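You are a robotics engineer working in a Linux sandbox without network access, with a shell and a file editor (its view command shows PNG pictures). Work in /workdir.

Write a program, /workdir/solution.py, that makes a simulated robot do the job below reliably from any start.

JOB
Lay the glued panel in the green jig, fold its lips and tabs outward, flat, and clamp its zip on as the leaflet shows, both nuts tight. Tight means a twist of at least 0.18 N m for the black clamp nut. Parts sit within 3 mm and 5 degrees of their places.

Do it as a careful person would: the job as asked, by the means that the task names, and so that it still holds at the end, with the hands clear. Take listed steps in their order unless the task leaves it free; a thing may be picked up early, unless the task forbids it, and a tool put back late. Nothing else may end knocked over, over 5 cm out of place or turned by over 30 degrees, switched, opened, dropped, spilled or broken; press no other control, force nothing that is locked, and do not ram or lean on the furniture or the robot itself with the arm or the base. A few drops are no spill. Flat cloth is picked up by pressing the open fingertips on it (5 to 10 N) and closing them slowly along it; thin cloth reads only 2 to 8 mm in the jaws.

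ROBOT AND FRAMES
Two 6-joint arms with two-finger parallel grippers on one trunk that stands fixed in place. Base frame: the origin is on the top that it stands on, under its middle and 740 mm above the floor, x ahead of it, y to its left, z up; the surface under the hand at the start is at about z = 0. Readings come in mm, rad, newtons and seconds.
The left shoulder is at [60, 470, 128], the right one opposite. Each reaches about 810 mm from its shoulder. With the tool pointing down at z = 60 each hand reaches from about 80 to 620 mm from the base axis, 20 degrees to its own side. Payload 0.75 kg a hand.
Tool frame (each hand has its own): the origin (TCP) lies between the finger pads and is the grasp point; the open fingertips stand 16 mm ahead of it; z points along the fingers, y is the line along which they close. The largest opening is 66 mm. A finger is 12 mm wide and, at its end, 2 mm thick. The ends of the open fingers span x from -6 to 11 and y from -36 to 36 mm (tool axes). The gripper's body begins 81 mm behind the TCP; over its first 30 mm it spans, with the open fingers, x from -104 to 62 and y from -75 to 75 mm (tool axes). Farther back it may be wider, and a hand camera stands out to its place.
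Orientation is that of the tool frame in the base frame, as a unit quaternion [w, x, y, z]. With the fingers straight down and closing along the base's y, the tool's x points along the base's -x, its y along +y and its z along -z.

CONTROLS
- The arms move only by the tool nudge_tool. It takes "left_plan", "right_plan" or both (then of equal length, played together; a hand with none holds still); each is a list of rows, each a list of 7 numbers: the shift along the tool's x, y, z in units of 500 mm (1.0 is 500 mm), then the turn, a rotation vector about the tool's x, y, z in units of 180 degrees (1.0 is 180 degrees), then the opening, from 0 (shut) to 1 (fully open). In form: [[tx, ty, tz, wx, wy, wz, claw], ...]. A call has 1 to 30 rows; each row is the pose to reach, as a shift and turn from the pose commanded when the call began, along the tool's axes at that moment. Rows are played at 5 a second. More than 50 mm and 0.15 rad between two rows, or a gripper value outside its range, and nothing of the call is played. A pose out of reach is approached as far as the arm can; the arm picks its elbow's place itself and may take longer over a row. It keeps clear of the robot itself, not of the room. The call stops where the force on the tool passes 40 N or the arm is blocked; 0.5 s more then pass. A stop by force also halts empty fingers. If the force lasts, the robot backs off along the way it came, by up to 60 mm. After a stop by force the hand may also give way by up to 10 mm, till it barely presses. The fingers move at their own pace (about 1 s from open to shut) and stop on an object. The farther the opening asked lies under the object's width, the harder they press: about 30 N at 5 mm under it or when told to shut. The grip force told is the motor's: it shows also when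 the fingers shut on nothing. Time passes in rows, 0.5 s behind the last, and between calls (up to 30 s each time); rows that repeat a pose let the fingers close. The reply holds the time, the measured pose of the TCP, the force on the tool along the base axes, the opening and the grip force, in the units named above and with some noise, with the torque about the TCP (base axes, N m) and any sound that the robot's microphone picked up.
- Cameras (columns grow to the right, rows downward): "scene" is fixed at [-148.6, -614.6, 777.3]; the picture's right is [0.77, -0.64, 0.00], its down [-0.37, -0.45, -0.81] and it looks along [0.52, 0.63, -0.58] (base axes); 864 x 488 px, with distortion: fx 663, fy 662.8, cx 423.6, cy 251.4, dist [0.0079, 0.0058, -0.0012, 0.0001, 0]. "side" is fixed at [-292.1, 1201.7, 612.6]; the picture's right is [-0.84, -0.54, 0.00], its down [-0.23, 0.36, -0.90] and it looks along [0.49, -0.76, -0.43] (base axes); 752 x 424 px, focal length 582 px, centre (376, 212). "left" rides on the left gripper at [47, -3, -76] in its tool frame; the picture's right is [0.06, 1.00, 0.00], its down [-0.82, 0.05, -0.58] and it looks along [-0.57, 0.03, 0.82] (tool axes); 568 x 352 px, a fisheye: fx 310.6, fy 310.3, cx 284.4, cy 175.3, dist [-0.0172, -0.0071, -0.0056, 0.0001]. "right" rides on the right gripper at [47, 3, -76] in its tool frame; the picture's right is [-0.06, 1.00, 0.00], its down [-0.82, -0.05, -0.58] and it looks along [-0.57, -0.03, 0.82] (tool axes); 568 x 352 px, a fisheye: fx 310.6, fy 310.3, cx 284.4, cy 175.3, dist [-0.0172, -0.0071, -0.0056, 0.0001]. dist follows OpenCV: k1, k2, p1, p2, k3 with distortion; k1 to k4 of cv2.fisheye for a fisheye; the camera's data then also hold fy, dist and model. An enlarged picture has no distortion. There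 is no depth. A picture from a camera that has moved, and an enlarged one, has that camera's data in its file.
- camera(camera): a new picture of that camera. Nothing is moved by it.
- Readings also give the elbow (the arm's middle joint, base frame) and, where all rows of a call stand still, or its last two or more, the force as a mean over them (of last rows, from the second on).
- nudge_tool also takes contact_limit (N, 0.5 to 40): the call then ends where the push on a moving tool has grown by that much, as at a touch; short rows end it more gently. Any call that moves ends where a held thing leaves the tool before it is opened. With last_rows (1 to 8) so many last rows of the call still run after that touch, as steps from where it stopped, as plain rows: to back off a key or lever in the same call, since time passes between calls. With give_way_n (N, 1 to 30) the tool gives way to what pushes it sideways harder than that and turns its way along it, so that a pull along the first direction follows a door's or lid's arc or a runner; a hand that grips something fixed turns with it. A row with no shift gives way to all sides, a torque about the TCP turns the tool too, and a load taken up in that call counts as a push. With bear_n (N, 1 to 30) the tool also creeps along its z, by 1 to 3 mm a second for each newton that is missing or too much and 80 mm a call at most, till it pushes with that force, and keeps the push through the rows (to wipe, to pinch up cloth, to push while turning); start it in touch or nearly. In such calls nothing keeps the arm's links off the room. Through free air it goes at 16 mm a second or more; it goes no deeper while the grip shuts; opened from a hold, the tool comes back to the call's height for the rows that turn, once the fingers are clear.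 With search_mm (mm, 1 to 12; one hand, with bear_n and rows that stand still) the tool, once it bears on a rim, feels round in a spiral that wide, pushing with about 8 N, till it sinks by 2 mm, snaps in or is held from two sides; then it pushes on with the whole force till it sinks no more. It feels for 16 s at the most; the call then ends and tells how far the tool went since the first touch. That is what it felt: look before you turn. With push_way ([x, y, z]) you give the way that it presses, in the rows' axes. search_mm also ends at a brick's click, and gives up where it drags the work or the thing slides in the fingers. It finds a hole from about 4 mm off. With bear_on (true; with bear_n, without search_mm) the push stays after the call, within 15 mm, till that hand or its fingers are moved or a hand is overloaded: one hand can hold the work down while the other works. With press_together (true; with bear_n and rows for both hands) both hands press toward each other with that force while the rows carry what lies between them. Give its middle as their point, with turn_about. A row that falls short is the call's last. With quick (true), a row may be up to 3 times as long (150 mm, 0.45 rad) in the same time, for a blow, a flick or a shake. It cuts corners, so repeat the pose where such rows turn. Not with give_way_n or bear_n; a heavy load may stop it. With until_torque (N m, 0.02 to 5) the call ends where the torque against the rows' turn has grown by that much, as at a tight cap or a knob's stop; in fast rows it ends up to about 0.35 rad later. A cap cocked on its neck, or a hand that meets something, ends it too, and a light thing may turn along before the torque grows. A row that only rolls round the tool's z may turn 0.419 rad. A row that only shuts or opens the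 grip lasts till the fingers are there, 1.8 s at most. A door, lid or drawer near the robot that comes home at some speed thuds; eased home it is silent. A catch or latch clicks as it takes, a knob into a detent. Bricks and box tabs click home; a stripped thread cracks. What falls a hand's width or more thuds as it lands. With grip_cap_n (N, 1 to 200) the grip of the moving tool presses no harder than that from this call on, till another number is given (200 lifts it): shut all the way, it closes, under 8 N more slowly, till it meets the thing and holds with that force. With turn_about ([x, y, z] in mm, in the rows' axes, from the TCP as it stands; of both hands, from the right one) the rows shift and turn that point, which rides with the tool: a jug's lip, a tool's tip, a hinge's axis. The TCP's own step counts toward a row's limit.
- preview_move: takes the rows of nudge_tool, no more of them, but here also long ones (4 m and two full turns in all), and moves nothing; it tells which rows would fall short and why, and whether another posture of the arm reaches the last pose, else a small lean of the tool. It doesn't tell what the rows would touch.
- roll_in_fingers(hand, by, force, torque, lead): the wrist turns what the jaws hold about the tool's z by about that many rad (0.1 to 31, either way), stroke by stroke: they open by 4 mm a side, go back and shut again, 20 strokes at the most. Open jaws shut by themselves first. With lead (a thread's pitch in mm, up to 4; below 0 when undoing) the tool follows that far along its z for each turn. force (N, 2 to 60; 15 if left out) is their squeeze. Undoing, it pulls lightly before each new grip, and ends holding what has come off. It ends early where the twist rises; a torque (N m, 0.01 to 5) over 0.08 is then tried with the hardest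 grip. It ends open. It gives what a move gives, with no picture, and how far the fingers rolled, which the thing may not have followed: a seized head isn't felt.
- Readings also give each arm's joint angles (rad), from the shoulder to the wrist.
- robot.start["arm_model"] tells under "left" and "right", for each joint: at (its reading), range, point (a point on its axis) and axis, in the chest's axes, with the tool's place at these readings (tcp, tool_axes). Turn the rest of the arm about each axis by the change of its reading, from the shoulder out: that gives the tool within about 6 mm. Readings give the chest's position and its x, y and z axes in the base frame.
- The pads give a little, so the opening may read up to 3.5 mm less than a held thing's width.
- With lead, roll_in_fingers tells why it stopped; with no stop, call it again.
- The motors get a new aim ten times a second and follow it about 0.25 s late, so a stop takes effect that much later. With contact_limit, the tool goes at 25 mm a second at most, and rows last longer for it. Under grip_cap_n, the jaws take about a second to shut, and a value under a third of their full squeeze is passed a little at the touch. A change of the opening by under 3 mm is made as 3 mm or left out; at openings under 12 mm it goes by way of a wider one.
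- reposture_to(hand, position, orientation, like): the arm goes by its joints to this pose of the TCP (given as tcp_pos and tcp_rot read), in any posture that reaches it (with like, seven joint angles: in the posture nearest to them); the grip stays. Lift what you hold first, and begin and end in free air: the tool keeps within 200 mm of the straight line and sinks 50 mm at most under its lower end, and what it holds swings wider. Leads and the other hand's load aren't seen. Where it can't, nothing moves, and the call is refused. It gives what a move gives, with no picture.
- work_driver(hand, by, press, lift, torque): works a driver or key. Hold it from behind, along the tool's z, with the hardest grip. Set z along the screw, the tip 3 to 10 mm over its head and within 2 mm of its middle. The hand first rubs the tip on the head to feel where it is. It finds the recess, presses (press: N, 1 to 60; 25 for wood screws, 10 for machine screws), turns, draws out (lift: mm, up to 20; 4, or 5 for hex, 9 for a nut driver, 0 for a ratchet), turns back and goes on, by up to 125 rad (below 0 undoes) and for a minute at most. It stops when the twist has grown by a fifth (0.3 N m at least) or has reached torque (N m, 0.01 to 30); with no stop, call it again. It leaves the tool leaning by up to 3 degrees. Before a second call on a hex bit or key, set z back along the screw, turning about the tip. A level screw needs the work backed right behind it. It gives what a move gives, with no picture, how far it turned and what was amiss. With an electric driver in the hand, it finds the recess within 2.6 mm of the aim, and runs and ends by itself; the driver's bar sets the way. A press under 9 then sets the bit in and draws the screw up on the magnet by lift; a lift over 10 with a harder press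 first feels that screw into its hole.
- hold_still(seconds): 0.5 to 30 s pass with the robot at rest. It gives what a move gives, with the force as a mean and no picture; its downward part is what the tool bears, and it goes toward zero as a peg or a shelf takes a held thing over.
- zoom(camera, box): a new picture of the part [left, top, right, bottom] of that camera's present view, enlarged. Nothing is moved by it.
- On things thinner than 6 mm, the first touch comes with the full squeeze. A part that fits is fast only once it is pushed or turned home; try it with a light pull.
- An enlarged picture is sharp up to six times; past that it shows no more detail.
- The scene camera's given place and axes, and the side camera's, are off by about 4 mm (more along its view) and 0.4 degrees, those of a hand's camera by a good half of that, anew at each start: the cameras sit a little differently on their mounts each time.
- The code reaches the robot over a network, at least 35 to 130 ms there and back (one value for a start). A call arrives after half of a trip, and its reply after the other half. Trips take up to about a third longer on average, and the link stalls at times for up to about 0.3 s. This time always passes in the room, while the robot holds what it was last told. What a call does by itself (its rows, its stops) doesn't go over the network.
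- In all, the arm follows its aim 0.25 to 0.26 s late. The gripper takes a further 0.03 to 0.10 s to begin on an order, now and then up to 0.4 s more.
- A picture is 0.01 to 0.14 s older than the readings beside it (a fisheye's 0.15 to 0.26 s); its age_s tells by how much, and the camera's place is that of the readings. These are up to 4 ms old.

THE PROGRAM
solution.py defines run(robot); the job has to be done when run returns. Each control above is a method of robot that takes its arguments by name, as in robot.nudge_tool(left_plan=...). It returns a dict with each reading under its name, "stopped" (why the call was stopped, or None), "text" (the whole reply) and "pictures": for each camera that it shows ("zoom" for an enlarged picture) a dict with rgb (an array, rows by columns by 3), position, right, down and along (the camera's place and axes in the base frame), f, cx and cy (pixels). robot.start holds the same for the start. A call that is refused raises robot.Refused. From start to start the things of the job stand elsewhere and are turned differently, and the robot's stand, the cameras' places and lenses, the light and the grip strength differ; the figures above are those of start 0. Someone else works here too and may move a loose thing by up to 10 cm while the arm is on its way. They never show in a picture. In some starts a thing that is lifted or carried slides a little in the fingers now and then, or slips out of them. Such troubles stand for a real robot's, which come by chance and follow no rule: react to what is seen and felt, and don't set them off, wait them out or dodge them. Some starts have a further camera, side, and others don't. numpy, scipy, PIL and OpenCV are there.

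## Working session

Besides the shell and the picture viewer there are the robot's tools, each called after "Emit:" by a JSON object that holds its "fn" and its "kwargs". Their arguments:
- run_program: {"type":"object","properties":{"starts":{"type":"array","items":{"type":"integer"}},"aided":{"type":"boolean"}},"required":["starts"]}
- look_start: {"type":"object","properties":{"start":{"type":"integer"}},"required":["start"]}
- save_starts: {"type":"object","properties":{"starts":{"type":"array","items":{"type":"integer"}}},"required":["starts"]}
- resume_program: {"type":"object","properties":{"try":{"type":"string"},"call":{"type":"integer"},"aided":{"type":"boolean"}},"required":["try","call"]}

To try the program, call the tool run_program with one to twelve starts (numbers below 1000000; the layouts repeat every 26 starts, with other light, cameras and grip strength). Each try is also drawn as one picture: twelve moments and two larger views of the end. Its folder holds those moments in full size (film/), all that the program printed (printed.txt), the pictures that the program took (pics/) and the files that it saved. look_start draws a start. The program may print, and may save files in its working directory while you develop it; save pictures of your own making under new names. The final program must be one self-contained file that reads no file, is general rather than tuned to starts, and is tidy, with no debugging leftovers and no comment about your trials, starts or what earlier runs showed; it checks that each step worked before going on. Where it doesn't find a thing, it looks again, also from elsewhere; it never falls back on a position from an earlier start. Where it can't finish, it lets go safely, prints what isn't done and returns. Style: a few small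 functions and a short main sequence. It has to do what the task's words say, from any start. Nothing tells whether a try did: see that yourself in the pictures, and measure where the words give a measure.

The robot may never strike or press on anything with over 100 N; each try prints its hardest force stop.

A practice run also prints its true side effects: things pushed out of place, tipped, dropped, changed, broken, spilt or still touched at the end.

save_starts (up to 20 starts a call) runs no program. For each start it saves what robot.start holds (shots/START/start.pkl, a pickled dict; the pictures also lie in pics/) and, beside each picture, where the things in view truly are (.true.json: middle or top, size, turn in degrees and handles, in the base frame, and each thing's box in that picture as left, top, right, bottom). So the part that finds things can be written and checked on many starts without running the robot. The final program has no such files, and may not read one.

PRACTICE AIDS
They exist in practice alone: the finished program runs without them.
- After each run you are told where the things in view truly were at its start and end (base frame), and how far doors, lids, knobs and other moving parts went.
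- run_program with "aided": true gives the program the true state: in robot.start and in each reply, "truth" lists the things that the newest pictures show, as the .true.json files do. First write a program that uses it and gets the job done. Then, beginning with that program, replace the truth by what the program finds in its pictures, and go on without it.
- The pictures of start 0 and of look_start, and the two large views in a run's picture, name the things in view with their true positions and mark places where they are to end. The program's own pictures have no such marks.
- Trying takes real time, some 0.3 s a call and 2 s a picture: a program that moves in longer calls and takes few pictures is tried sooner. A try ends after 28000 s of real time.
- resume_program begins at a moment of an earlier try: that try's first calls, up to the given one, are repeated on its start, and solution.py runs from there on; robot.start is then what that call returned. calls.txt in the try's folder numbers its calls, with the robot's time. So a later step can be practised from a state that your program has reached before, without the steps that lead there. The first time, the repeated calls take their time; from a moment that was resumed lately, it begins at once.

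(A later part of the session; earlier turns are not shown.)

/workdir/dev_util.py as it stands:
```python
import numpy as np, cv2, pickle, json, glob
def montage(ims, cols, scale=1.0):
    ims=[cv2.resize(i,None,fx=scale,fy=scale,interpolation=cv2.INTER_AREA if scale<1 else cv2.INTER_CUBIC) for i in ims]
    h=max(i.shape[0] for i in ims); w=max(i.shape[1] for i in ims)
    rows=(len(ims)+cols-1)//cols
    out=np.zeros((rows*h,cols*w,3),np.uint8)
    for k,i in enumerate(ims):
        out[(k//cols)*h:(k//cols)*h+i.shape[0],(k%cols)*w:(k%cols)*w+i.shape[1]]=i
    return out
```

Emit:
{"fn": "look_start", "kwargs": {"start": 4}}

```text
t: 0.0
left_tcp_pos: [357.4, 363.2, 299.5]
left_tcp_rot: [-0.005, 0.001, 1.0, 0.002]
left_contact_force: [-0.3, 0.2, 0.6]
left_wrist_torque: [-0.04, 0.0, 0.04]
left_gripper_width: 66.1
left_grip_force: 0.0
left_joint angles: [0.344, -0.112, 0.0, 1.459, 0.0, 1.806, 0.342]
left_elbow: [83.9, 460.8, 433.0]
right_tcp_pos: [396.0, -469.3, 204.6]
right_tcp_rot: [-0.004, 0.001, 1.0, 0.001]
right_contact_force: [-0.4, 0.9, -0.4]
right_wrist_torque: [0.0, -0.01, -0.03]
right_gripper_width: 66.1
right_grip_force: 0.1
right_joint angles: [0.002, -0.068, 0.0, 1.728, 0.002, 1.491, 0.002]
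right_elbow: [98.9, -469.9, 431.0]
chest position: [0.0, -0.0, 128.0]
chest axes: [[1.0, 0.0, 0.0], [0.0, 1.0, 0.0], [0.0, 0.0, 1.0]]
pictures: runs/004_start4/pics/000_scene.png, runs/004_start4/pics/000_right.png, runs/004_start4/pics/000_left.png, runs/004_start4/pics/000_side.png
```

View /workdir/runs/004_start4/pics/000_left.png

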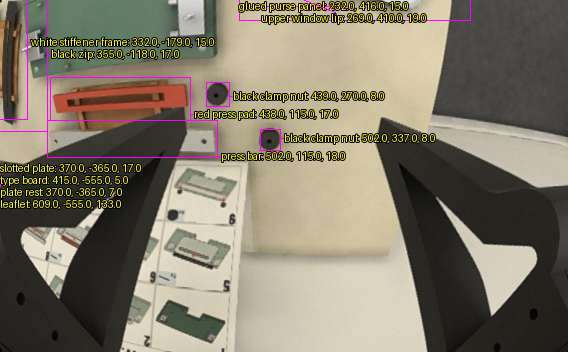

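View /workdir/runs/003_start12/film.png

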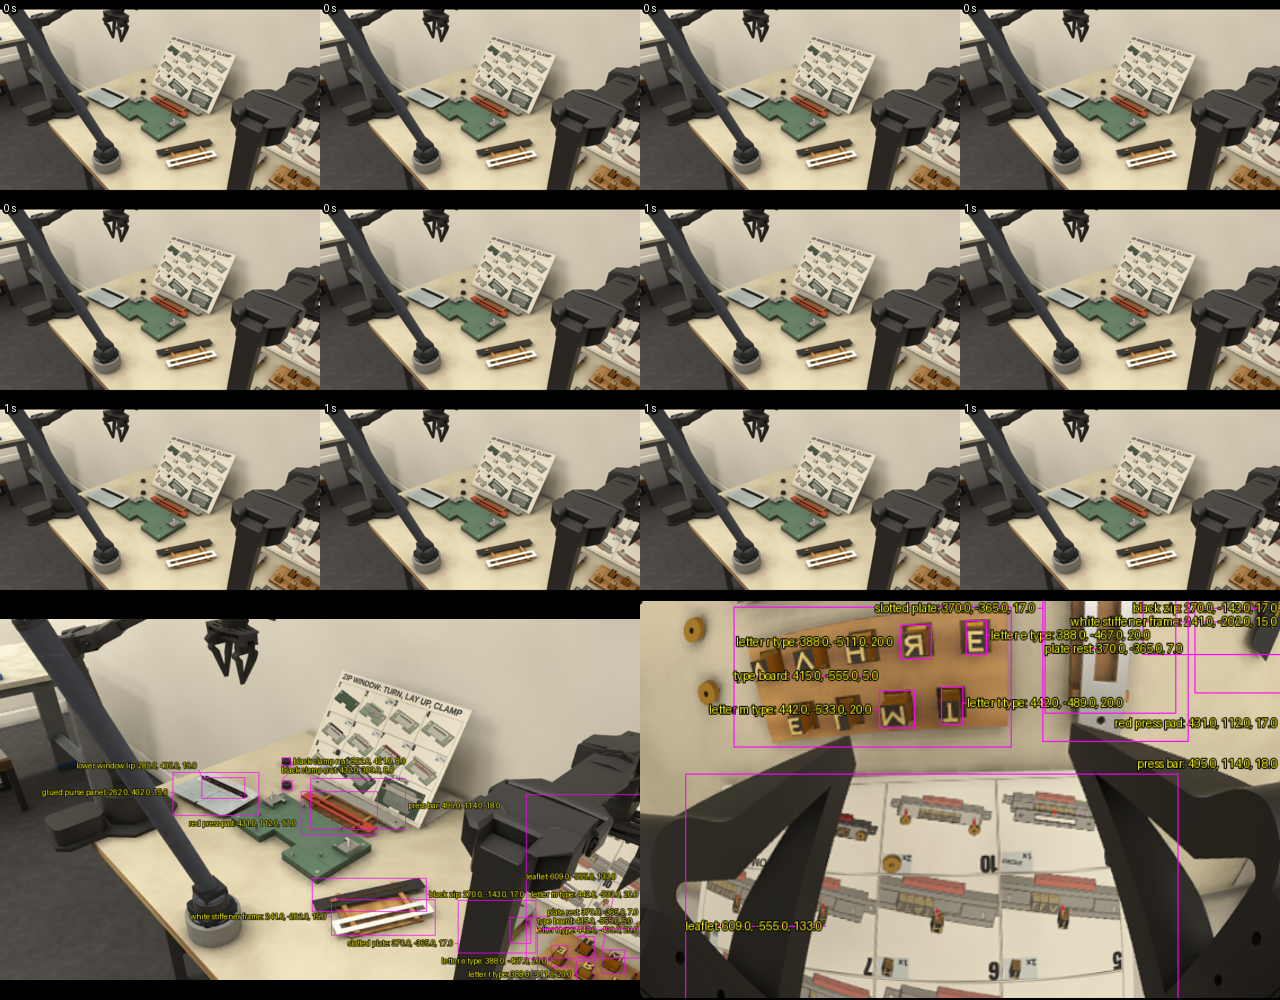

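```bash
cd /workdir; cat > lib0.py <<'EOF'
import numpy as np, pickle, time
from scipy.spatial.transform import Rotation as Rot
np.set_printoptions(precision=2, suppress=True, linewidth=160)
DOWN=np.array([[-1.,0,0],[0,1,0],[0,0,-1]])
def q2R(q): return Rot.from_quat([q[1],q[2],q[3],q[0]]).as_matrix()
def rz(d): return Rot.from_euler('z',d,degrees=True).as_matrix()
def ry(d): return Rot.from_euler('y',d,degrees=True).as_matrix()
def rx(d): return Rot.from_euler('x',d,degrees=True).as_matrix()
def rv(R): return Rot.from_matrix(R).as_rotvec()
class Arm:
    def __init__(s, robot, side):
        s.robot=robot; s.side=side; s.last=robot.start
        s.p,s.R=s.read(); s.claw=1.0
    def read(s):
        return np.array(s.last[s.side+'_tcp_pos'],float), q2R(s.last[s.side+'_tcp_rot'])
    def rows(s,p,R,claw,step,turn):
        d=s.R.T@(np.array(p)-s.p); w=rv(s.R.T@R)
        n=int(max(1,np.ceil(np.linalg.norm(d)/step),np.ceil(np.linalg.norm(w)/turn)))
        return d,w,n
    def go(s,p=None,R=None,claw=None,step=40,turn=0.14,hold=0,**kw):
        p=s.p if p is None else np.array(p,float); R=s.R if R is None else R
        if claw is not None: s.claw=claw
        while True:
            d,w,n=s.rows(p,R,claw,step,turn)
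            m=min(n,30-hold)
            rows=[[*(d*k/n/500),*(w*k/n/np.pi),s.claw] for k in range(1,m+1)]
            rows=[[float(x) for x in r] for r in rows]
            rows+=[rows[-1]]*hold
            s.last=s.robot.nudge_tool(**{s.side+'_plan':rows},**kw)
            s.p=s.p+s.R@d*m/n; s.R=s.R@Rot.from_rotvec(w*m/n).as_matrix()
            if m==n or s.last['stopped']: break
        return s.last
    def show(s,tag=''):
        p,R=s.read(); L=s.last
        print(tag,'t',L['t'],'cmd',s.p,'read-cmd',p-s.p,'rot',np.degrees(rv(R@s.R.T)),'F',L[s.side+'_contact_force'],'w',L[s.side+'_gripper_width'],L[s.side+'_grip_force'],'stop',L['stopped'])
EOF
cat > solution.py <<'EOF'
import sys; sys.path.insert(0,'/workdir')
exec(open('/workdir/lib0.py').read())
def run(robot):
    a=Arm(robot,'left')
    t=time.time()
    r=a.go([250,120,300],DOWN); print(r['text']); print(list(r.keys()), list(r['pictures'].keys()), time.time()-t); a.show()
    for p in [[200,120,250],[200,120,150],[250,120,100],[250,250,100],[250,0,100],[200,416,150],[200,416,80],[220,416,80],[222,416,80],[224,416,80],[226,416,80],[224,416,80],[222,416,80],[220,416,80]]:
        t=time.time(); r=a.go(p,DOWN); a.show(); print(time.time()-t)
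    t=time.time();r=robot.camera(camera='left'); print(r['text'],list(r.keys()), time.time()-t)
    t=time.time();r=robot.zoom(camera='left',box=[184,50,384,200]); print(r['text'],list(r.keys()), time.time()-t)
    print({k:(v if k!='rgb' else v.shape) for k,v in r['pictures']['zoom'].items()})
    r=robot.hold_still(seconds=1); print(r['text'])
    r=robot.preview_move(left_plan=[[0.4,0,0,0,0.5,0,1]]); print(r['text'])
EOF
```

```text
(no output)
```

Emit:
{"fn": "run_program", "kwargs": {"starts": [4], "aided": true}}

```text
start 4: the program ran to its end; ended at 21 s after 19 calls; force stops 0; side effects: none; picture: runs/005_start4/film.png
truly, at the start (base frame, mm): glued purse panel middle [232.0, 416.0, 15.0], turned -99.0 degrees; black zip middle [355.0, -118.0, 17.0], turned -20.0 degrees; white stiffener frame middle [332.0, -179.0, 15.0], turned -20.0 degrees; red press pad middle [438.0, 115.0, 17.0], turned -90.0 degrees; press bar middle [502.0, 115.0, 18.0], turned -90.0 degrees; black clamp nut middle [439.0, 270.0, 8.0], turned 130.0 degrees; black clamp nut middle [502.0, 337.0, 8.0], turned -74.0 degrees; letter e type middle [388.0, -467.0, 20.0], turned -90.0 degrees; letter r type middle [388.0, -511.0, 20.0], turned 90.0 degrees; letter t type middle [442.0, -489.0, 20.0], turned -90.0 degrees; letter m type middle [442.0, -533.0, 20.0], turned -90.0 degrees; slotted plate middle [370.0, -365.0, 17.0], turned 0.0 degrees; type board middle [415.0, -555.0, 5.0], turned -90.0 degrees; plate rest middle [370.0, -365.0, 7.0], turned -90.0 degrees; leaflet middle [609.0, -555.0, 133.0], turned -90.0 degrees; upper window lip middle [269.0, 410.0, 19.0], turned to 68.0 degrees (shut 0.0, open 110.0)
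truly, at the end (base frame, mm): glued purse panel middle [232.0, 416.0, 15.0], turned -99.0 degrees; black zip middle [355.0, -118.0, 17.0], turned -20.0 degrees; white stiffener frame middle [332.0, -179.0, 15.0], turned -20.0 degrees; red press pad middle [438.0, 115.0, 17.0], turned -90.0 degrees; press bar middle [502.0, 115.0, 18.0], turned -90.0 degrees; black clamp nut middle [439.0, 270.0, 8.0], turned 130.0 degrees; black clamp nut middle [502.0, 337.0, 8.0], turned -74.0 degrees; lower window lip middle [256.0, 412.0, 19.0], turned to 68.0 degrees (shut 0.0, open 110.0); panel rest middle [232.0, 416.0, 7.0], turned -99.0 degrees; upper window lip middle [269.0, 410.0, 19.0], turned to 68.0 degrees (shut 0.0, open 110.0); letter e type middle [388.0, -467.0, 20.0], turned -90.0 degrees; letter r type middle [388.0, -511.0, 20.0], turned 90.0 degrees; letter t type middle [442.0, -489.0, 20.0], turned -90.0 degrees; letter m type middle [442.0, -533.0, 20.0], turned -90.0 degrees; type board middle [415.0, -555.0, 5.0], turned -90.0 degrees; slotted plate middle [370.0, -365.0, 17.0], turned 0.0 degrees
truly, parts that move: upper window lip turns from 0 (shut) to 110 (open) degrees: 68 at the start, 68 to 68 on the way, 68 at the end; lower window lip turns from 0 (shut) to 110 (open) degrees: 68 at the start, 68 to 68 on the way, 68 at the end; first end tab turns from 0 (shut) to 110 (open) degrees: 68 at the start, 68 to 68 on the way, 68 at the end
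416.  80.] read-cmd [ 1.7 -0.7  5. ] rot [-0.34 -1.15 -0.  ] F [0.1, 1.0, 6.0] w 66.1 0.1 stop None
1.3546547889709473
 t 13.5 cmd [220. 416.  80.] read-cmd [-3.5  0.4 -0.6] rot [-0.   -0.23  0.  ] F [-7.9, 1.4, -2.2] w 66.1 0.1 stop None
0.6847934722900391
 t 14.3 cmd [222. 416.  80.] read-cmd [-3.   0.5 -0.2] rot [-0.   -0.11  0.  ] F [-8.3, 2.3, -2.5] w 66.1 0.1 stop None
0.6997730731964111
 t 15.2 cmd [224. 416.  80.] read-cmd [-3.6  0.8 -0.7] rot [-0.   -0.11  0.  ] F [-9.0, 0.6, -1.7] w 66.1 0.0 stop None
0.49904704093933105
 t 16.0 cmd [226. 416.  80.] read-cmd [-4.   0.6 -0.9] rot [-0.   -0.11  0.  ] F [-8.7, 1.8, -2.3] w 66.1 0.0 stop None
0.5805759429931641
 t 16.8 cmd [224. 416.  80.] read-cmd [-1.6  0.5 -0.5] rot [-0.   -0.23  0.  ] F [-5.3, 0.4, -3.3] w 66.1 0.0 stop None
0.98329758644104
 t 17.6 cmd [222. 416.  80.] read-cmd [ 0.3  0.5 -0.4] rot [-0.   -0.11  0.  ] F [4.4, -0.4, -4.1] w 66.1 0.1 stop None
1.5014660358428955
 t 18.5 cmd [220. 416.  80.] read-cmd [ 1.8  0.1 -0.4] rot [-0.   -0.23 -0.11] F [7.5, -0.8, -1.5] w 66.1 0.0 stop None
0.810739278793335
taken ['stopped', 'text', 'taken', 'truth', 'pictures'] 1.7219231128692627
2.57 times; it has an f, cx and cy of its own ['stopped', 'text', '2.57 times; it has an f, cx and cy of its own', 'truth', 'pictures'] 1.4307167530059814
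{'position': array([174.1, 413.3, 156.2]), 'right': array([-0.06,  1.  ,  0.  ]), 'down': array([0.82, 0.05, 0.58]), 'along': array([ 0.58,  0.03, -0.82]), 'f': 797.1, 'cx': 285.0, 'cy': 428.9, 'age_s': 0.187, 'rgb': (568, 568, 3)}
t: 20.4
left_tcp_pos: [221.5, 416.2, 79.5]
left_tcp_rot: [0.001, 0.001, 1.0, 0.0]
left_contact_force: [7.8, -1.6, -2.4]
left_mean force: [7.23, -1.27, -1.11]
left_wrist_torque: [0.0, -0.14, -0.05]
left_gripper_width: 66.1
left_grip_force: 0.1
left_joint angles: [0.321, -0.515, 0.0, 2.567, 0.0, 1.087, 0.319]
left_elbow: [-31.0, 500.0, 418.9]
right_tcp_pos: [396.0, -469.7, 204.1]
right_tcp_rot: [-0.004, 0.002, 1.0, 0.001]
right_contact_force: [-0.1, -0.1, 1.0]
right_mean force: [0.29, 0.0, 0.29]
right_wrist_torque: [0.03, 0.07, 0.0]
right_gripper_width: 66.1
right_grip_force: 0.0
right_joint angles: [0.0, -0.068, 0.0, 1.731, 0.002, 1.489, 0.002]
right_elbow: [98.9, -469.9, 431.0]
chest position: [0.0, -0.0, 128.0]
chest axes: [[1.0, 0.0, 0.0], [0.0, 1.0, 0.0], [0.0, 0.0, 1.0]]
left hand would fall short: row 1 (row 1: the arm would meet the robot's body; short by 162.0 mm and 1.257 rad; no clear posture reaches the last pose from here)
```

```bash
cd /workdir; cat runs/005_start4/printed.txt | cut -c1-220 | head -60; ls runs/005_start4/pics; cat runs/005_start4/calls.txt | cut -c1-200| head
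```

```text
t: 2.0
left_tcp_pos: [247.7, 120.7, 300.2]
left_tcp_rot: [0.002, -0.001, 1.0, 0.003]
left_contact_force: [-6.5, 10.8, -10.1]
left_wrist_torque: [-0.25, -0.09, -0.01]
left_gripper_width: 66.1
left_grip_force: 0.1
left_joint angles: [1.08, 0.171, 0.0, 1.107, -0.003, 1.868, 1.079]
left_elbow: [111.9, 373.0, 413.0]
right_tcp_pos: [396.0, -469.4, 204.5]
right_tcp_rot: [-0.004, 0.001, 1.0, 0.001]
right_contact_force: [1.4, 0.2, 2.6]
right_wrist_torque: [-0.01, 0.25, -0.01]
right_gripper_width: 66.1
right_grip_force: 0.0
right_joint angles: [0.002, -0.068, 0.0, 1.73, 0.002, 1.491, 0.002]
right_elbow: [98.9, -469.9, 431.0]
left joints allow a turn about the tool's z of: [4.014, -1.92]
chest position: [0.0, -0.0, 128.0]
chest axes: [[1.0, 0.0, 0.0], [0.0, 1.0, 0.0], [0.0, 0.0, 1.0]]
['stopped', 'text', 't', 'left_tcp_pos', 'left_tcp_rot', 'left_contact_force', 'left_wrist_torque', 'left_gripper_width', 'left_grip_force', 'left_joint angles', 'left_elbow', 'right_tcp_pos', 'right_tcp_rot', 'right_con
 t 2.0 cmd [250. 120. 300.] read-cmd [-2.3  0.7  0.2] rot [ 0.34 -0.23  0.11] F [-6.5, 10.8, -10.1] w 66.1 0.1 stop None
 t 3.0 cmd [200. 120. 250.] read-cmd [ 0.7 -2.5 -7. ] rot [1.49 0.23 0.11] F [5.2, -11.2, 6.3] w 66.1 0.1 stop None
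0.9367647171020508
 t 4.2 cmd [200. 120. 150.] read-cmd [-0.1 -0.9  5.7] rot [-0.11 -0.57  0.23] F [0.4, -1.7, 4.9] w 66.1 0.1 stop None
1.6860394477844238
 t 5.4 cmd [250. 120. 100.] read-cmd [ 2.1 -0.1  4.8] rot [-0.11 -0.57  0.23] F [0.2, -3.2, 4.8] w 66.1 0.1 stop None
1.600923776626587
 t 6.8 cmd [250. 250. 100.] read-cmd [ 0.7 -2.3 -2.3] rot [ 0.92  0.   -0.11] F [6.3, -8.1, 1.5] w 66.1 0.0 stop None
2.401127338409424
 t 8.8 cmd [250.  -0. 100.] read-cmd [ 2.3  3.9 -0.7] rot [ 0.46 -0.46  0.  ] F [-6.5, 14.7, -3.4] w 66.1 0.0 stop None
2.8694405555725098
 t 11.6 cmd [200. 416. 150.] read-cmd [ 3.  -2.7  2.1] rot [-0.11 -0.57 -0.23] F [7.7, -2.8, 3.1] w 66.1 0.0 stop None
1.900801181793213
 t 12.7 cmd [200. 416.  80.] read-cmd [ 1.7 -0.7  5. ] rot [-0.34 -1.15 -0.  ] F [0.1, 1.0, 6.0] w 66.1 0.1 stop None
1.3546547889709473
 t 13.5 cmd [220. 416.  80.] read-cmd [-3.5  0.4 -0.6] rot [-0.   -0.23  0.  ] F [-7.9, 1.4, -2.2] w 66.1 0.1 stop None
0.6847934722900391
 t 14.3 cmd [222. 416.  80.] read-cmd [-3.   0.5 -0.2] rot [-0.   -0.11  0.  ] F [-8.3, 2.3, -2.5] w 66.1 0.1 stop None
0.6997730731964111
 t 15.2 cmd [224. 416.  80.] read-cmd [-3.6  0.8 -0.7] rot [-0.   -0.11  0.  ] F [-9.0, 0.6, -1.7] w 66.1 0.0 stop None
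0.49904704093933105
 t 16.0 cmd [226. 416.  80.] read-cmd [-4.   0.6 -0.9] rot [-0.   -0.11  0.  ] F [-8.7, 1.8, -2.3] w 66.1 0.0 stop None
0.5805759429931641
 t 16.8 cmd [224. 416.  80.] read-cmd [-1.6  0.5 -0.5] rot [-0.   -0.23  0.  ] F [-5.3, 0.4, -3.3] w 66.1 0.0 stop None
0.98329758644104
 t 17.6 cmd [222. 416.  80.] read-cmd [ 0.3  0.5 -0.4] rot [-0.   -0.11  0.  ] F [4.4, -0.4, -4.1] w 66.1 0.1 stop None
1.5014660358428955
 t 18.5 cmd [220. 416.  80.] read-cmd [ 1.8  0.1 -0.4] rot [-0.   -0.23 -0.11] F [7.5, -0.8, -1.5] w 66.1 0.0 stop None
0.810739278793335
taken ['stopped', 'text', 'taken', 'truth', 'pictures'] 1.7219231128692627
2.57 times; it has an f, cx and cy of its own ['stopped', 'text', '2.57 times; it has an f, cx and cy of its own', 'truth', 'pictures'] 1.4307167530059814
{'position': array([174.1, 413.3, 156.2]), 'right': array([-0.06,  1.  ,  0.  ]), 'down': array([0.82, 0.05, 0.58]), 'along': array([ 0.58,  0.03, -0.82]), 'f': 797.1, 'cx': 285.0, 'cy': 428.9, 'age_s': 0.187, 'rgb': (56
t: 20.4
left_tcp_pos: [221.5, 416.2, 79.5]
left_tcp_rot: [0.001, 0.001, 1.0, 0.0]
left_contact_force: [7.8, -1.6, -2.4]
left_mean force: [7.23, -1.27, -1.11]
left_wrist_torque: [0.0, -0.14, -0.05]
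left_gripper_width: 66.1
000_left.json
000_left.png
000_right.json
000_right.png
000_scene.json
000_scene.png
000_side.json
000_side.png
019_left.json
019_left.png
020_zoom.json
020_zoom.png
1 2.0 s nudge_tool
2 3.0 s nudge_tool
3 4.2 s nudge_tool
4 5.4 s nudge_tool
5 6.8 s nudge_tool
6 8.8 s nudge_tool
7 11.6 s nudge_tool
8 12.7 s nudge_tool
9 13.5 s nudge_tool
10 14.3 s nudge_tool
```

```bash
cd /workdir; sed -n 21p runs/005_start4/printed.txt | cut -c200-900;  python3 -c "
from dev_util import *
ims=[cv2.imread(f'runs/005_start4/pics/{i}.png') for i in ['019_left','020_zoom']]
cv2.imwrite('v/m1.png', montage(ims,2,1.3))
"
```

```text
_tcp_rot', 'right_contact_force', 'right_wrist_torque', 'right_gripper_width', 'right_grip_force', 'right_joint angles', 'right_elbow', "left joints allow a turn about the tool's z of", 'chest position', 'chest axes', 'truth', 'pictures'] [] 2.0861942768096924
```

View /workdir/v/m1.png

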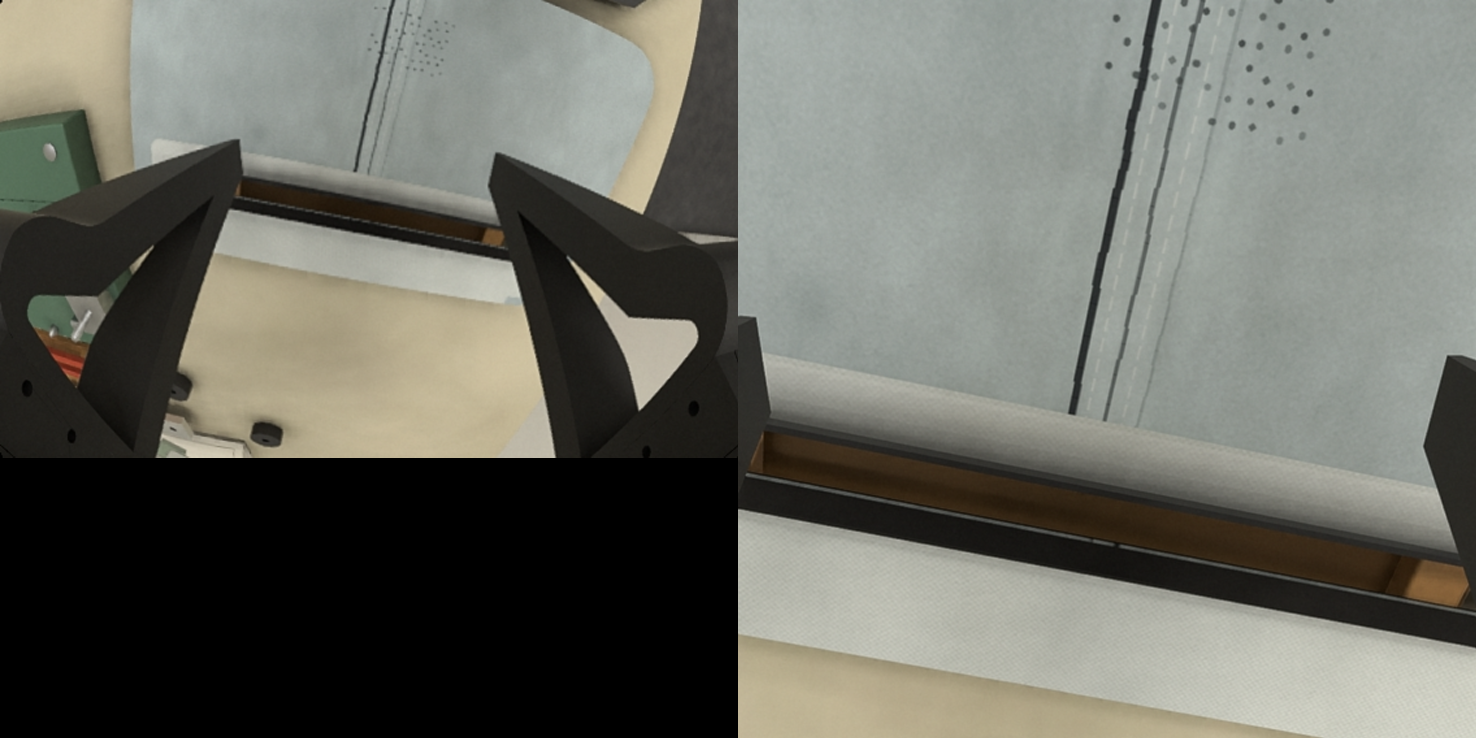

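```bash
cd /workdir; cat >> lib0.py <<'EOF'
def proj(c,P):
    P=np.atleast_2d(P)-np.array(c['position']); x=P@np.array(c['right']); y=P@np.array(c['down']); z=P@np.array(c['along'])
    if c.get('model')=='fisheye':
        r=np.hypot(x,y); th=np.arctan2(r,z); k=c['dist']; td=th*(1+k[0]*th**2+k[1]*th**4+k[2]*th**6+k[3]*th**8); s=td/np.maximum(r,1e-9)
        return np.c_[c['cx']+c['f']*x*s, c['cy']+c.get('fy',c['f'])*y*s]
    return np.c_[c['cx']+c['f']*x/z, c['cy']+c.get('fy',c['f'])*y/z]
def zoom_at(robot,cam,P,times=6,c=None):
    c=c or robot.start['pictures'][cam]
    u,v=proj(c,P)[0]; H,W=c['rgb'].shape[:2]; w=W/times/2; h=H/times/2
    u=np.clip(u,w,W-w); v=np.clip(v,h,H-h)
    return robot.zoom(camera=cam,box=[float(u-w),float(v-h),float(u+w),float(v+h)])
EOF
cat > solution.py <<'EOF'
exec(open('/workdir/lib0.py').read())
def run(robot):
    a=Arm(robot,'left')
    for cam in ['scene','side']:
        for P in [[330,250,25],[330,-10,25],[250,240,20],[250,0,20],[300,120,20],[260,490,20],[260,340,20]]:
            zoom_at(robot,cam,P,6)
        zoom_at(robot,cam,[300,120,20],2.5)
    a.go([250,300,150],DOWN@rz(0)); a.go([250,300,150],DOWN,claw=1,hold=3)
    for cam in ['scene','side']: zoom_at(robot,cam,[250,300,200],3.5)
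    a.go([250,300,150],rz(-50)@DOWN,claw=0,hold=5)
    for cam in ['scene','side']: zoom_at(robot,cam,[250,300,200],3.5)
    robot.camera(camera='left')
    a.go([250,300,150],rz(40)@DOWN,claw=0,hold=5)
    for cam in ['scene','side']: zoom_at(robot,cam,[250,300,200],3.5)
    for p in [[330,250,70],[330,-10,70]]:
        a.go([p[0],p[1],150],DOWN,claw=1)
        a.go(p,DOWN,hold=1); c=robot.camera(camera='left')['pictures']['left']
        robot.zoom(camera='left',box=[184,20,384,220])
        a.go([p[0],p[1],150],DOWN,claw=1)
EOF
```

```text
(no output)
```

Emit:
{"fn": "run_program", "kwargs": {"starts": [4]}}

```text
start 4: the program ran to its end; ended at 22 s after 37 calls; force stops 0; side effects: none; picture: runs/006_start4/film.png
truly, at the start (base frame, mm): glued purse panel middle [232.0, 416.0, 15.0], turned -99.0 degrees; black zip middle [355.0, -118.0, 17.0], turned -20.0 degrees; white stiffener frame middle [332.0, -179.0, 15.0], turned -20.0 degrees; red press pad middle [438.0, 115.0, 17.0], turned -90.0 degrees; press bar middle [502.0, 115.0, 18.0], turned -90.0 degrees; black clamp nut middle [439.0, 270.0, 8.0], turned 130.0 degrees; black clamp nut middle [502.0, 337.0, 8.0], turned -74.0 degrees; letter e type middle [388.0, -467.0, 20.0], turned -90.0 degrees; letter r type middle [388.0, -511.0, 20.0], turned 90.0 degrees; letter t type middle [442.0, -489.0, 20.0], turned -90.0 degrees; letter m type middle [442.0, -533.0, 20.0], turned -90.0 degrees; slotted plate middle [370.0, -365.0, 17.0], turned 0.0 degrees; type board middle [415.0, -555.0, 5.0], turned -90.0 degrees; plate rest middle [370.0, -365.0, 7.0], turned -90.0 degrees; leaflet middle [609.0, -555.0, 133.0], turned -90.0 degrees; upper window lip middle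 [269.0, 410.0, 19.0], turned to 68.0 degrees (shut 0.0, open 110.0)
truly, at the end (base frame, mm): glued purse panel middle [232.0, 416.0, 15.0], turned -99.0 degrees; black zip middle [355.0, -118.0, 17.0], turned -20.0 degrees; white stiffener frame middle [332.0, -179.0, 15.0], turned -20.0 degrees; red press pad middle [438.0, 115.0, 17.0], turned -90.0 degrees; press bar middle [502.0, 115.0, 18.0], turned -90.0 degrees; black clamp nut middle [439.0, 270.0, 8.0], turned 130.0 degrees; black clamp nut middle [502.0, 337.0, 8.0], turned -74.0 degrees; letter e type middle [388.0, -467.0, 20.0], turned -90.0 degrees; letter r type middle [388.0, -511.0, 20.0], turned 90.0 degrees; letter t type middle [442.0, -489.0, 20.0], turned -90.0 degrees; zip rest middle [343.0, -148.0, 7.0], turned -110.0 degrees; letter m type middle [442.0, -533.0, 20.0], turned -90.0 degrees; type board middle [415.0, -555.0, 5.0], turned -90.0 degrees; slotted plate middle [370.0, -365.0, 17.0], turned 0.0 degrees; plate rest middle [370.0, -365.0, 7.0], turned -90.0 degrees; bar rest middle [470.0, 115.0, 7.0], turned -90.0 degrees
truly, parts that move: upper window lip turns from 0 (shut) to 110 (open) degrees: 68 at the start, 68 to 68 on the way, 68 at the end; second end tab turns from 0 (shut) to 110 (open) degrees: 68 at the start, 68 to 68 on the way, 68 at the end; lower window lip turns from 0 (shut) to 110 (open) degrees: 68 at the start, 68 to 68 on the way, 68 at the end
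```

```bash
cd /workdir; ls runs/006_start4/pics | grep png | tr '\n' ' ';  python3 -c "
from dev_util import *
fs=sorted(glob.glob('runs/006_start4/pics/0*png'))[4:]
ims=[cv2.imread(f) for f in fs]
cv2.imwrite('v/m1.png', montage([ims[i] for i in [0,1,8,9]],2,1))
cv2.imwrite('v/m2.png', montage([i[:,150:-150] for i in [ims[i] for i in [16,18,21,17,19,22]]],3,1))
cv2.imwrite('v/m3.png', montage([ims[i] for i in [24,26,20]],3,1))
"
```

```text
000_left.png 000_right.png 000_scene.png 000_side.png 001_zoom.png 002_zoom.png 003_zoom.png 004_zoom.png 005_zoom.png 006_zoom.png 007_zoom.png 008_zoom.png 009_zoom.png 010_zoom.png 011_zoom.png 012_zoom.png 013_zoom.png 014_zoom.png 015_zoom.png 016_zoom.png 020_zoom.png 021_zoom.png 023_zoom.png 024_zoom.png 025_left.png 028_zoom.png 029_zoom.png 032_left.png 033_zoom.png 038_left.png 039_zoom.png 
```

View /workdir/v/m1.png

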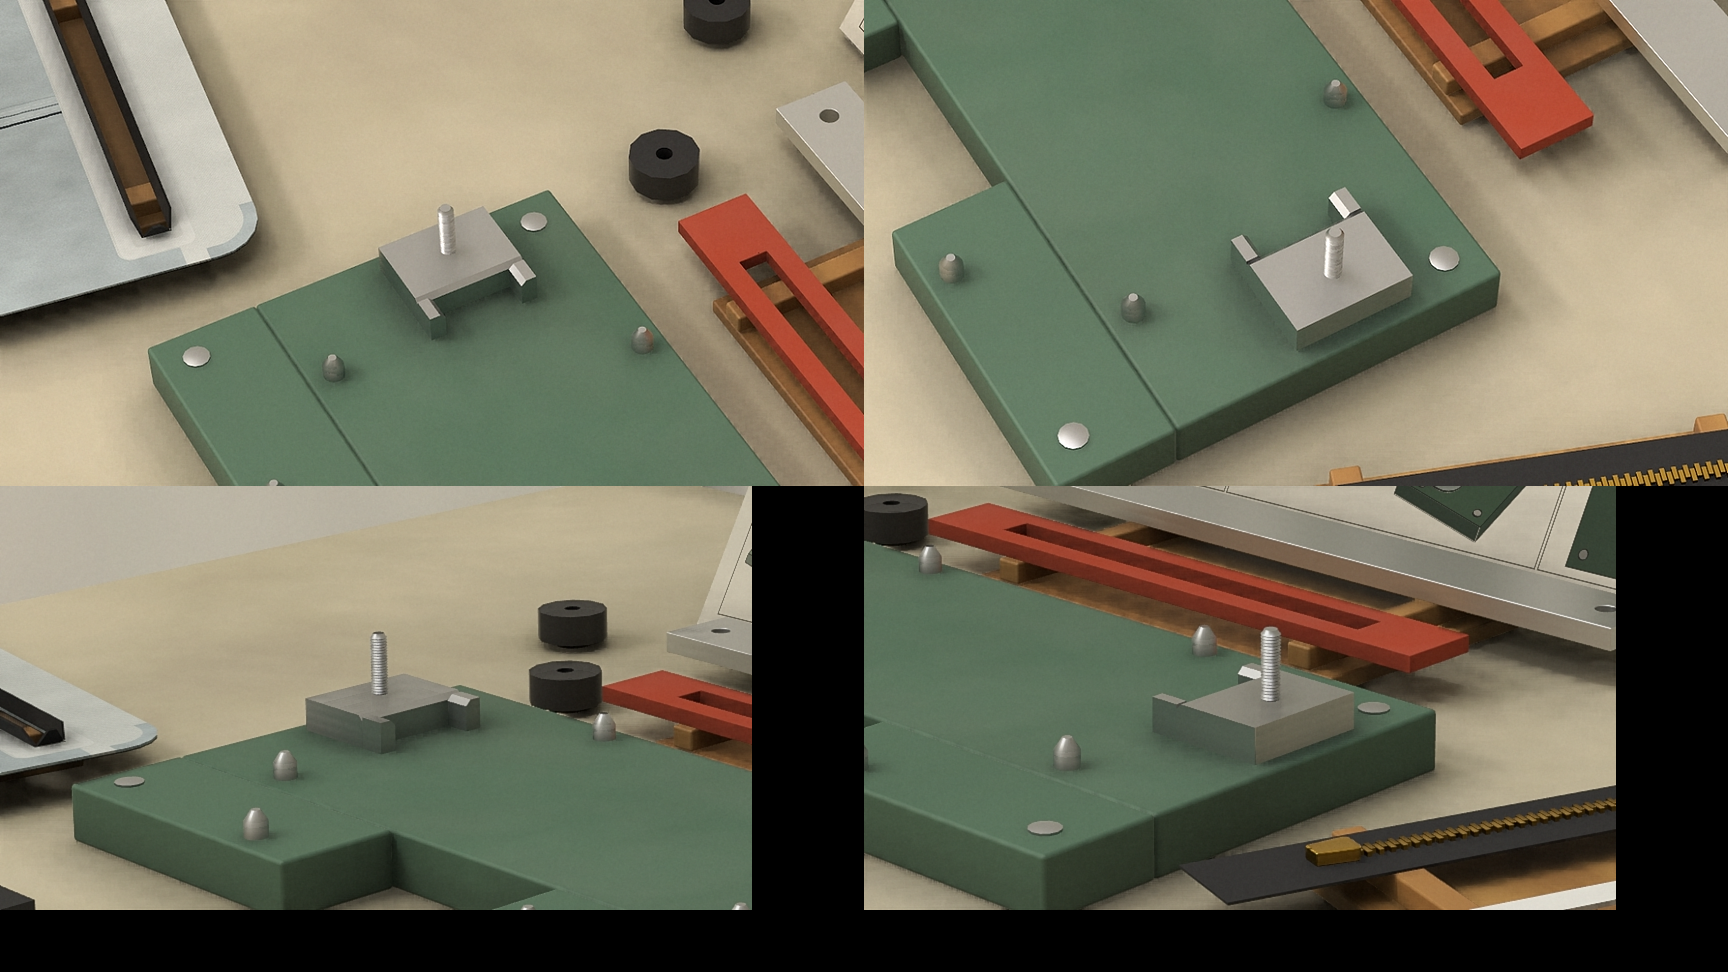

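View /workdir/v/m2.png

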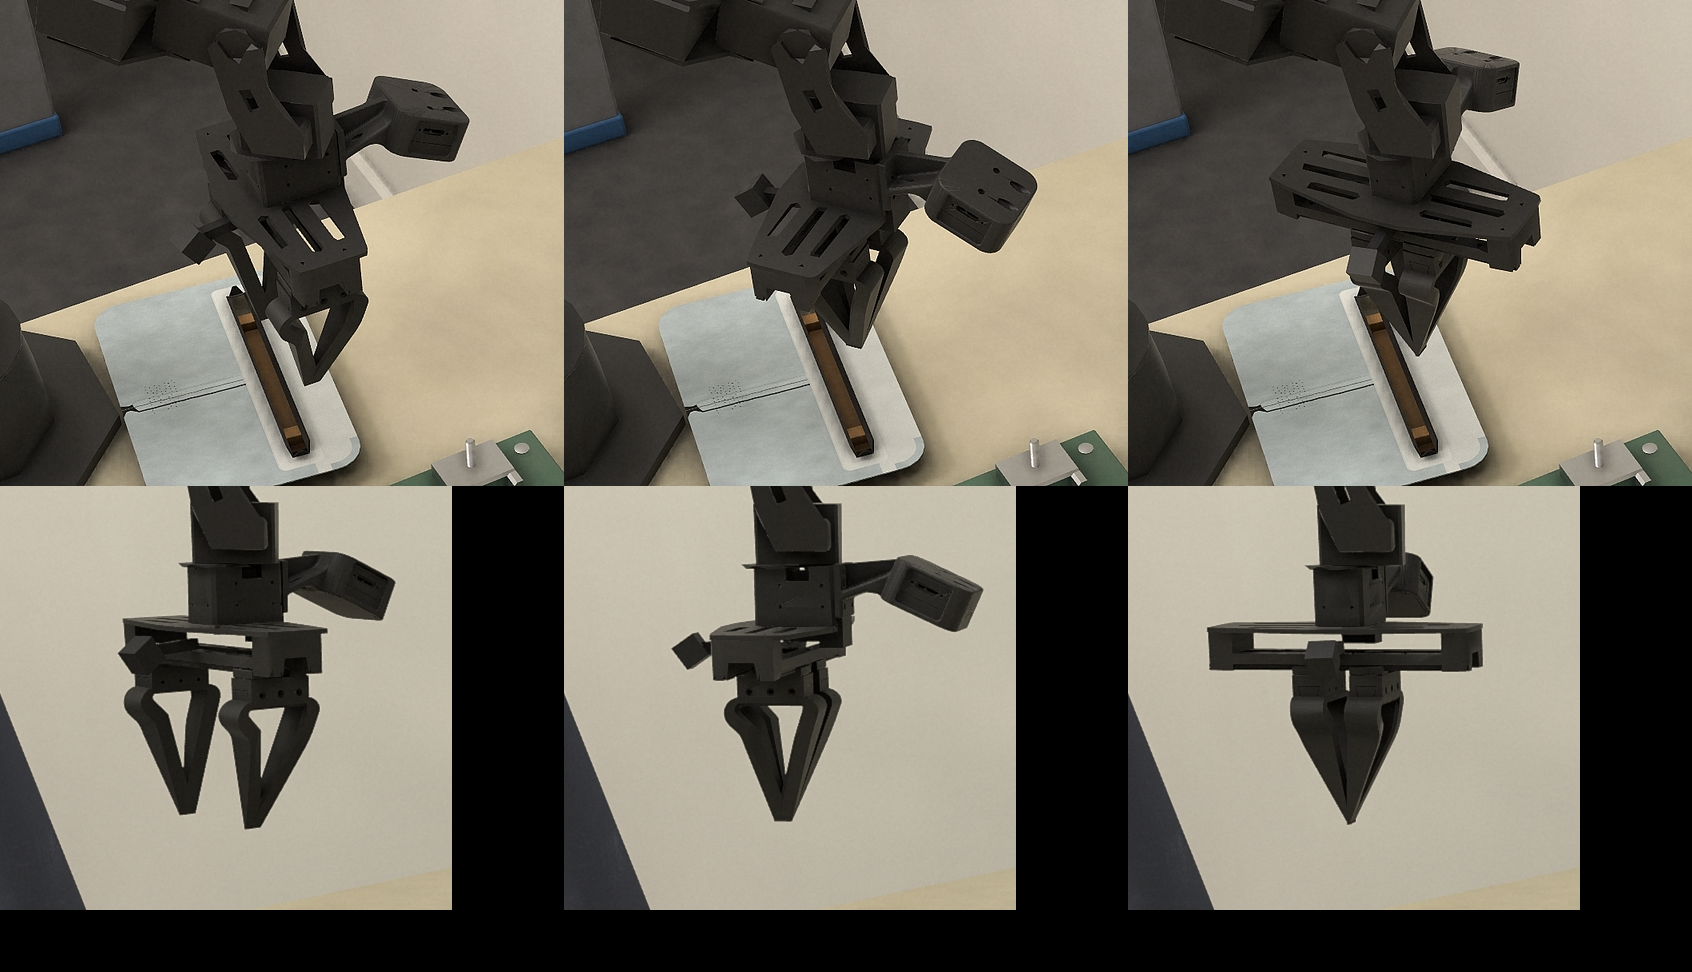

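View /workdir/v/m3.png

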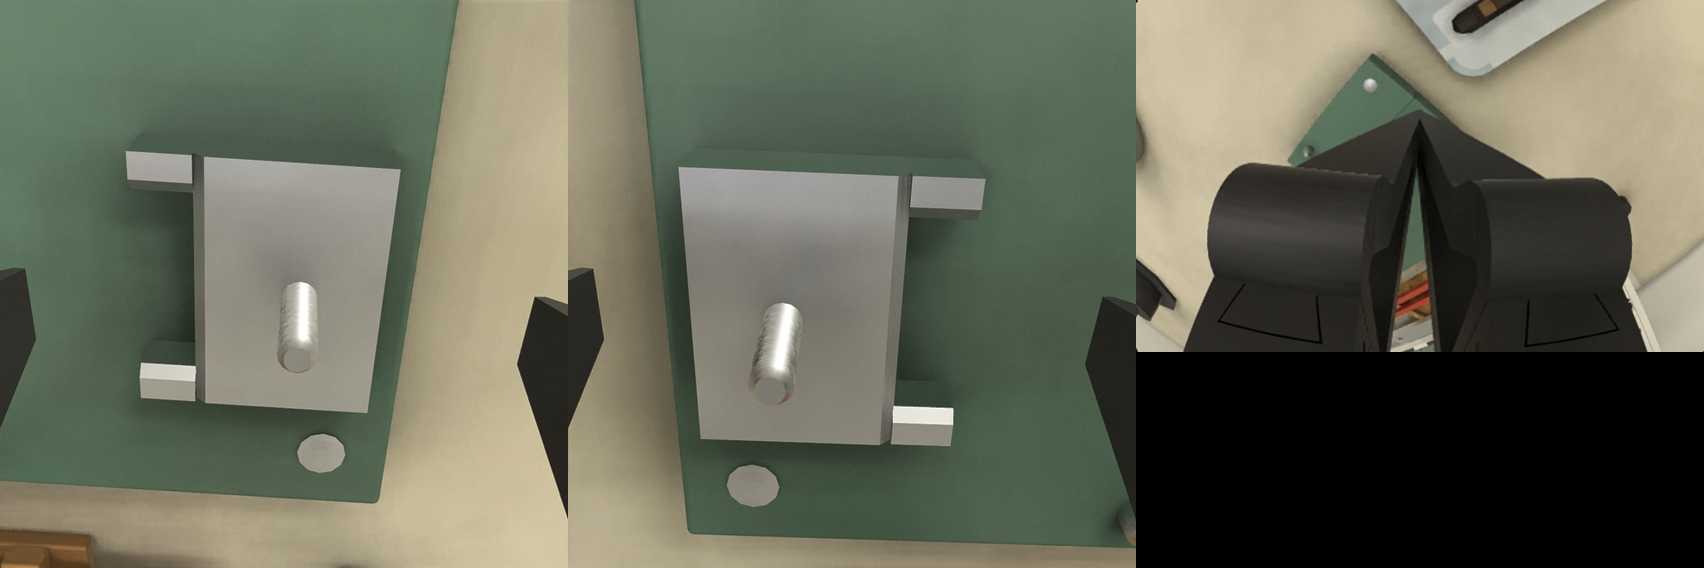

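```bash
cd /workdir; cat >> dev_util.py <<'EOF'
np.set_printoptions(precision=2, suppress=True, linewidth=170)
def load(run,n):
    f=glob.glob(f'runs/{run}*/pics/{n:03d}_*.png')[0] if isinstance(n,int) else glob.glob(f'runs/{run}*/pics/{n}.png')[0]
    c=json.load(open(f[:-4]+'.json')); c['rgb']=cv2.imread(f)[:,:,::-1].copy()
    for k in ['position','right','down','along']: c[k]=np.array(c[k])
    return c
def ray(c,u,v):
    d=c['along']+c['right']*(u-c['cx'])/c['f']+c['down']*(v-c['cy'])/c.get('fy',c['f']); return d/np.linalg.norm(d)
def onz(c,u,v,z):
    d=ray(c,u,v); return c['position']+d*(z-c['position'][2])/d[2]
def tri(obs):
    A=np.zeros((3,3));b=np.zeros(3)
    for c,u,v in obs:
        d=ray(c,u,v); M=np.eye(3)-np.outer(d,d); A+=M; b+=M@c['position']
    return np.linalg.solve(A,b)
EOF
python3 -c "
from dev_util import *
s1,s2,d1,d2=[load('006',i) for i in (1,2,9,10)]
print(d1['position'])
for n,o in dict(Lst=[(s1,446,207),(d1,378,146)],Lsb=[(s1,448,251),(d1,380,206)],Rst=[(s2,471,231),(d2,406,142)],Rsb=[(s2,469,274),(d2,407,211)],
 NL=[(s1,196,356),(d1,129,296)],NR=[(s2,209,435),(d2,181,341)],FR=[(s2,580,258),(d2,509,221)],
 cNLtop=[(s1,148,348),(d1,73,300)],cFRtop=[(s2,636,271),(d2,571,223)],cFRbot=[(s2,633,306),(d2,571,283)],
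 blkR1=[(s2,434,330),(d2,391,242)],blkR1b=[(s2,434,349),(d2,391,274)],blkR2=[(s2,548,274),(d2,490,205)],blkL1=[(s1,379,249),(d1,306,213)],blkL2=[(s1,486,207),(d1,405,188)],
 pinL=[(s1,333,357),(d1,286,265)],pinR=[(s2,269,297),(d2,204,250)],pinFL=[(s1,642,329),(d1,604,227)],pinFR=[(s2,471,83),(d2,340,140)]).items():
    print(n,tri(o))
"
```

```text
[-397.5 -689.8  370.7]
Lst [331.77 245.38  48.63]
Lsb [330.7  243.97  27.28]
Rst [332.28 -24.03  48.92]
Rsb [331.28 -25.63  27.88]
NL [230.82 252.21  15.71]
NR [231.22 -31.7   16.6 ]
FR [371.55 -31.28  15.87]
cNLtop [217.6  265.55  14.48]
cFRtop [385.28 -44.5   14.95]
cFRbot [385.25 -45.05  -4.41]
blkR1 [310.47 -38.24  26.63]
blkR1b [310.18 -38.84  16.93]
blkR2 [354.18 -38.23  27.1 ]
blkL1 [309.26 258.35  26.4 ]
blkL2 [354.06 258.78  25.98]
pinL [271.24 219.51  24.36]
pinR [271.24   0.3   24.91]
pinFL [375.54 176.56  23.79]
pinFR [375.42  44.49  24.09]
```

```bash
cd /workdir
cat > solution.py <<'EOF'
exec(open('/workdir/lib0.py').read())
def run(robot):
    rng=np.random.default_rng(1)
    pad=[t for t in robot.start['truth'] if t['name']=='red press pad'][0]['centre']
    J=np.array([pad[0]-107,pad[1],0])
    log=[]
    def snap(a):
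        r=robot.camera(camera=a.side); c=r['pictures'][a.side]
        log.append(dict(side=a.side,pic=c,read={k:v for k,v in a.last.items() if k not in('pictures','truth','text')},cmd=(a.p.copy(),a.R.copy()),truth=r['truth']))
        a.show(a.side)
    a=Arm(robot,'left'); b=Arm(robot,'right')
    b.go([300,-350,250],DOWN)
    for k in range(36):
        yaw=[0,-45,-90,30][k//9]+rng.uniform(-15,15)
        R=rz(yaw)@ry(rng.uniform(-10,20))@rx(rng.uniform(-10,10))@DOWN
        p=J+[-40,0,0]+rz(yaw)@[-50,0,0]+rng.uniform([-30,-60,90],[30,60,220])
        a.go(p,R,hold=1); snap(a)
    a.go([250,400,250],DOWN)
    for k in range(14):
        yaw=75+rng.uniform(-25,25)
        R=rz(yaw)@ry(-rng.uniform(0,30))@DOWN
        p=J+[-40,-170,0]+rng.uniform([-40,-50,90],[20,30,180])
        b.go(p,R,hold=1); snap(b)
    pickle.dump(dict(log=log,start=robot.start),open('calib.pkl','wb'))
EOF
```

```text
(no output)
```

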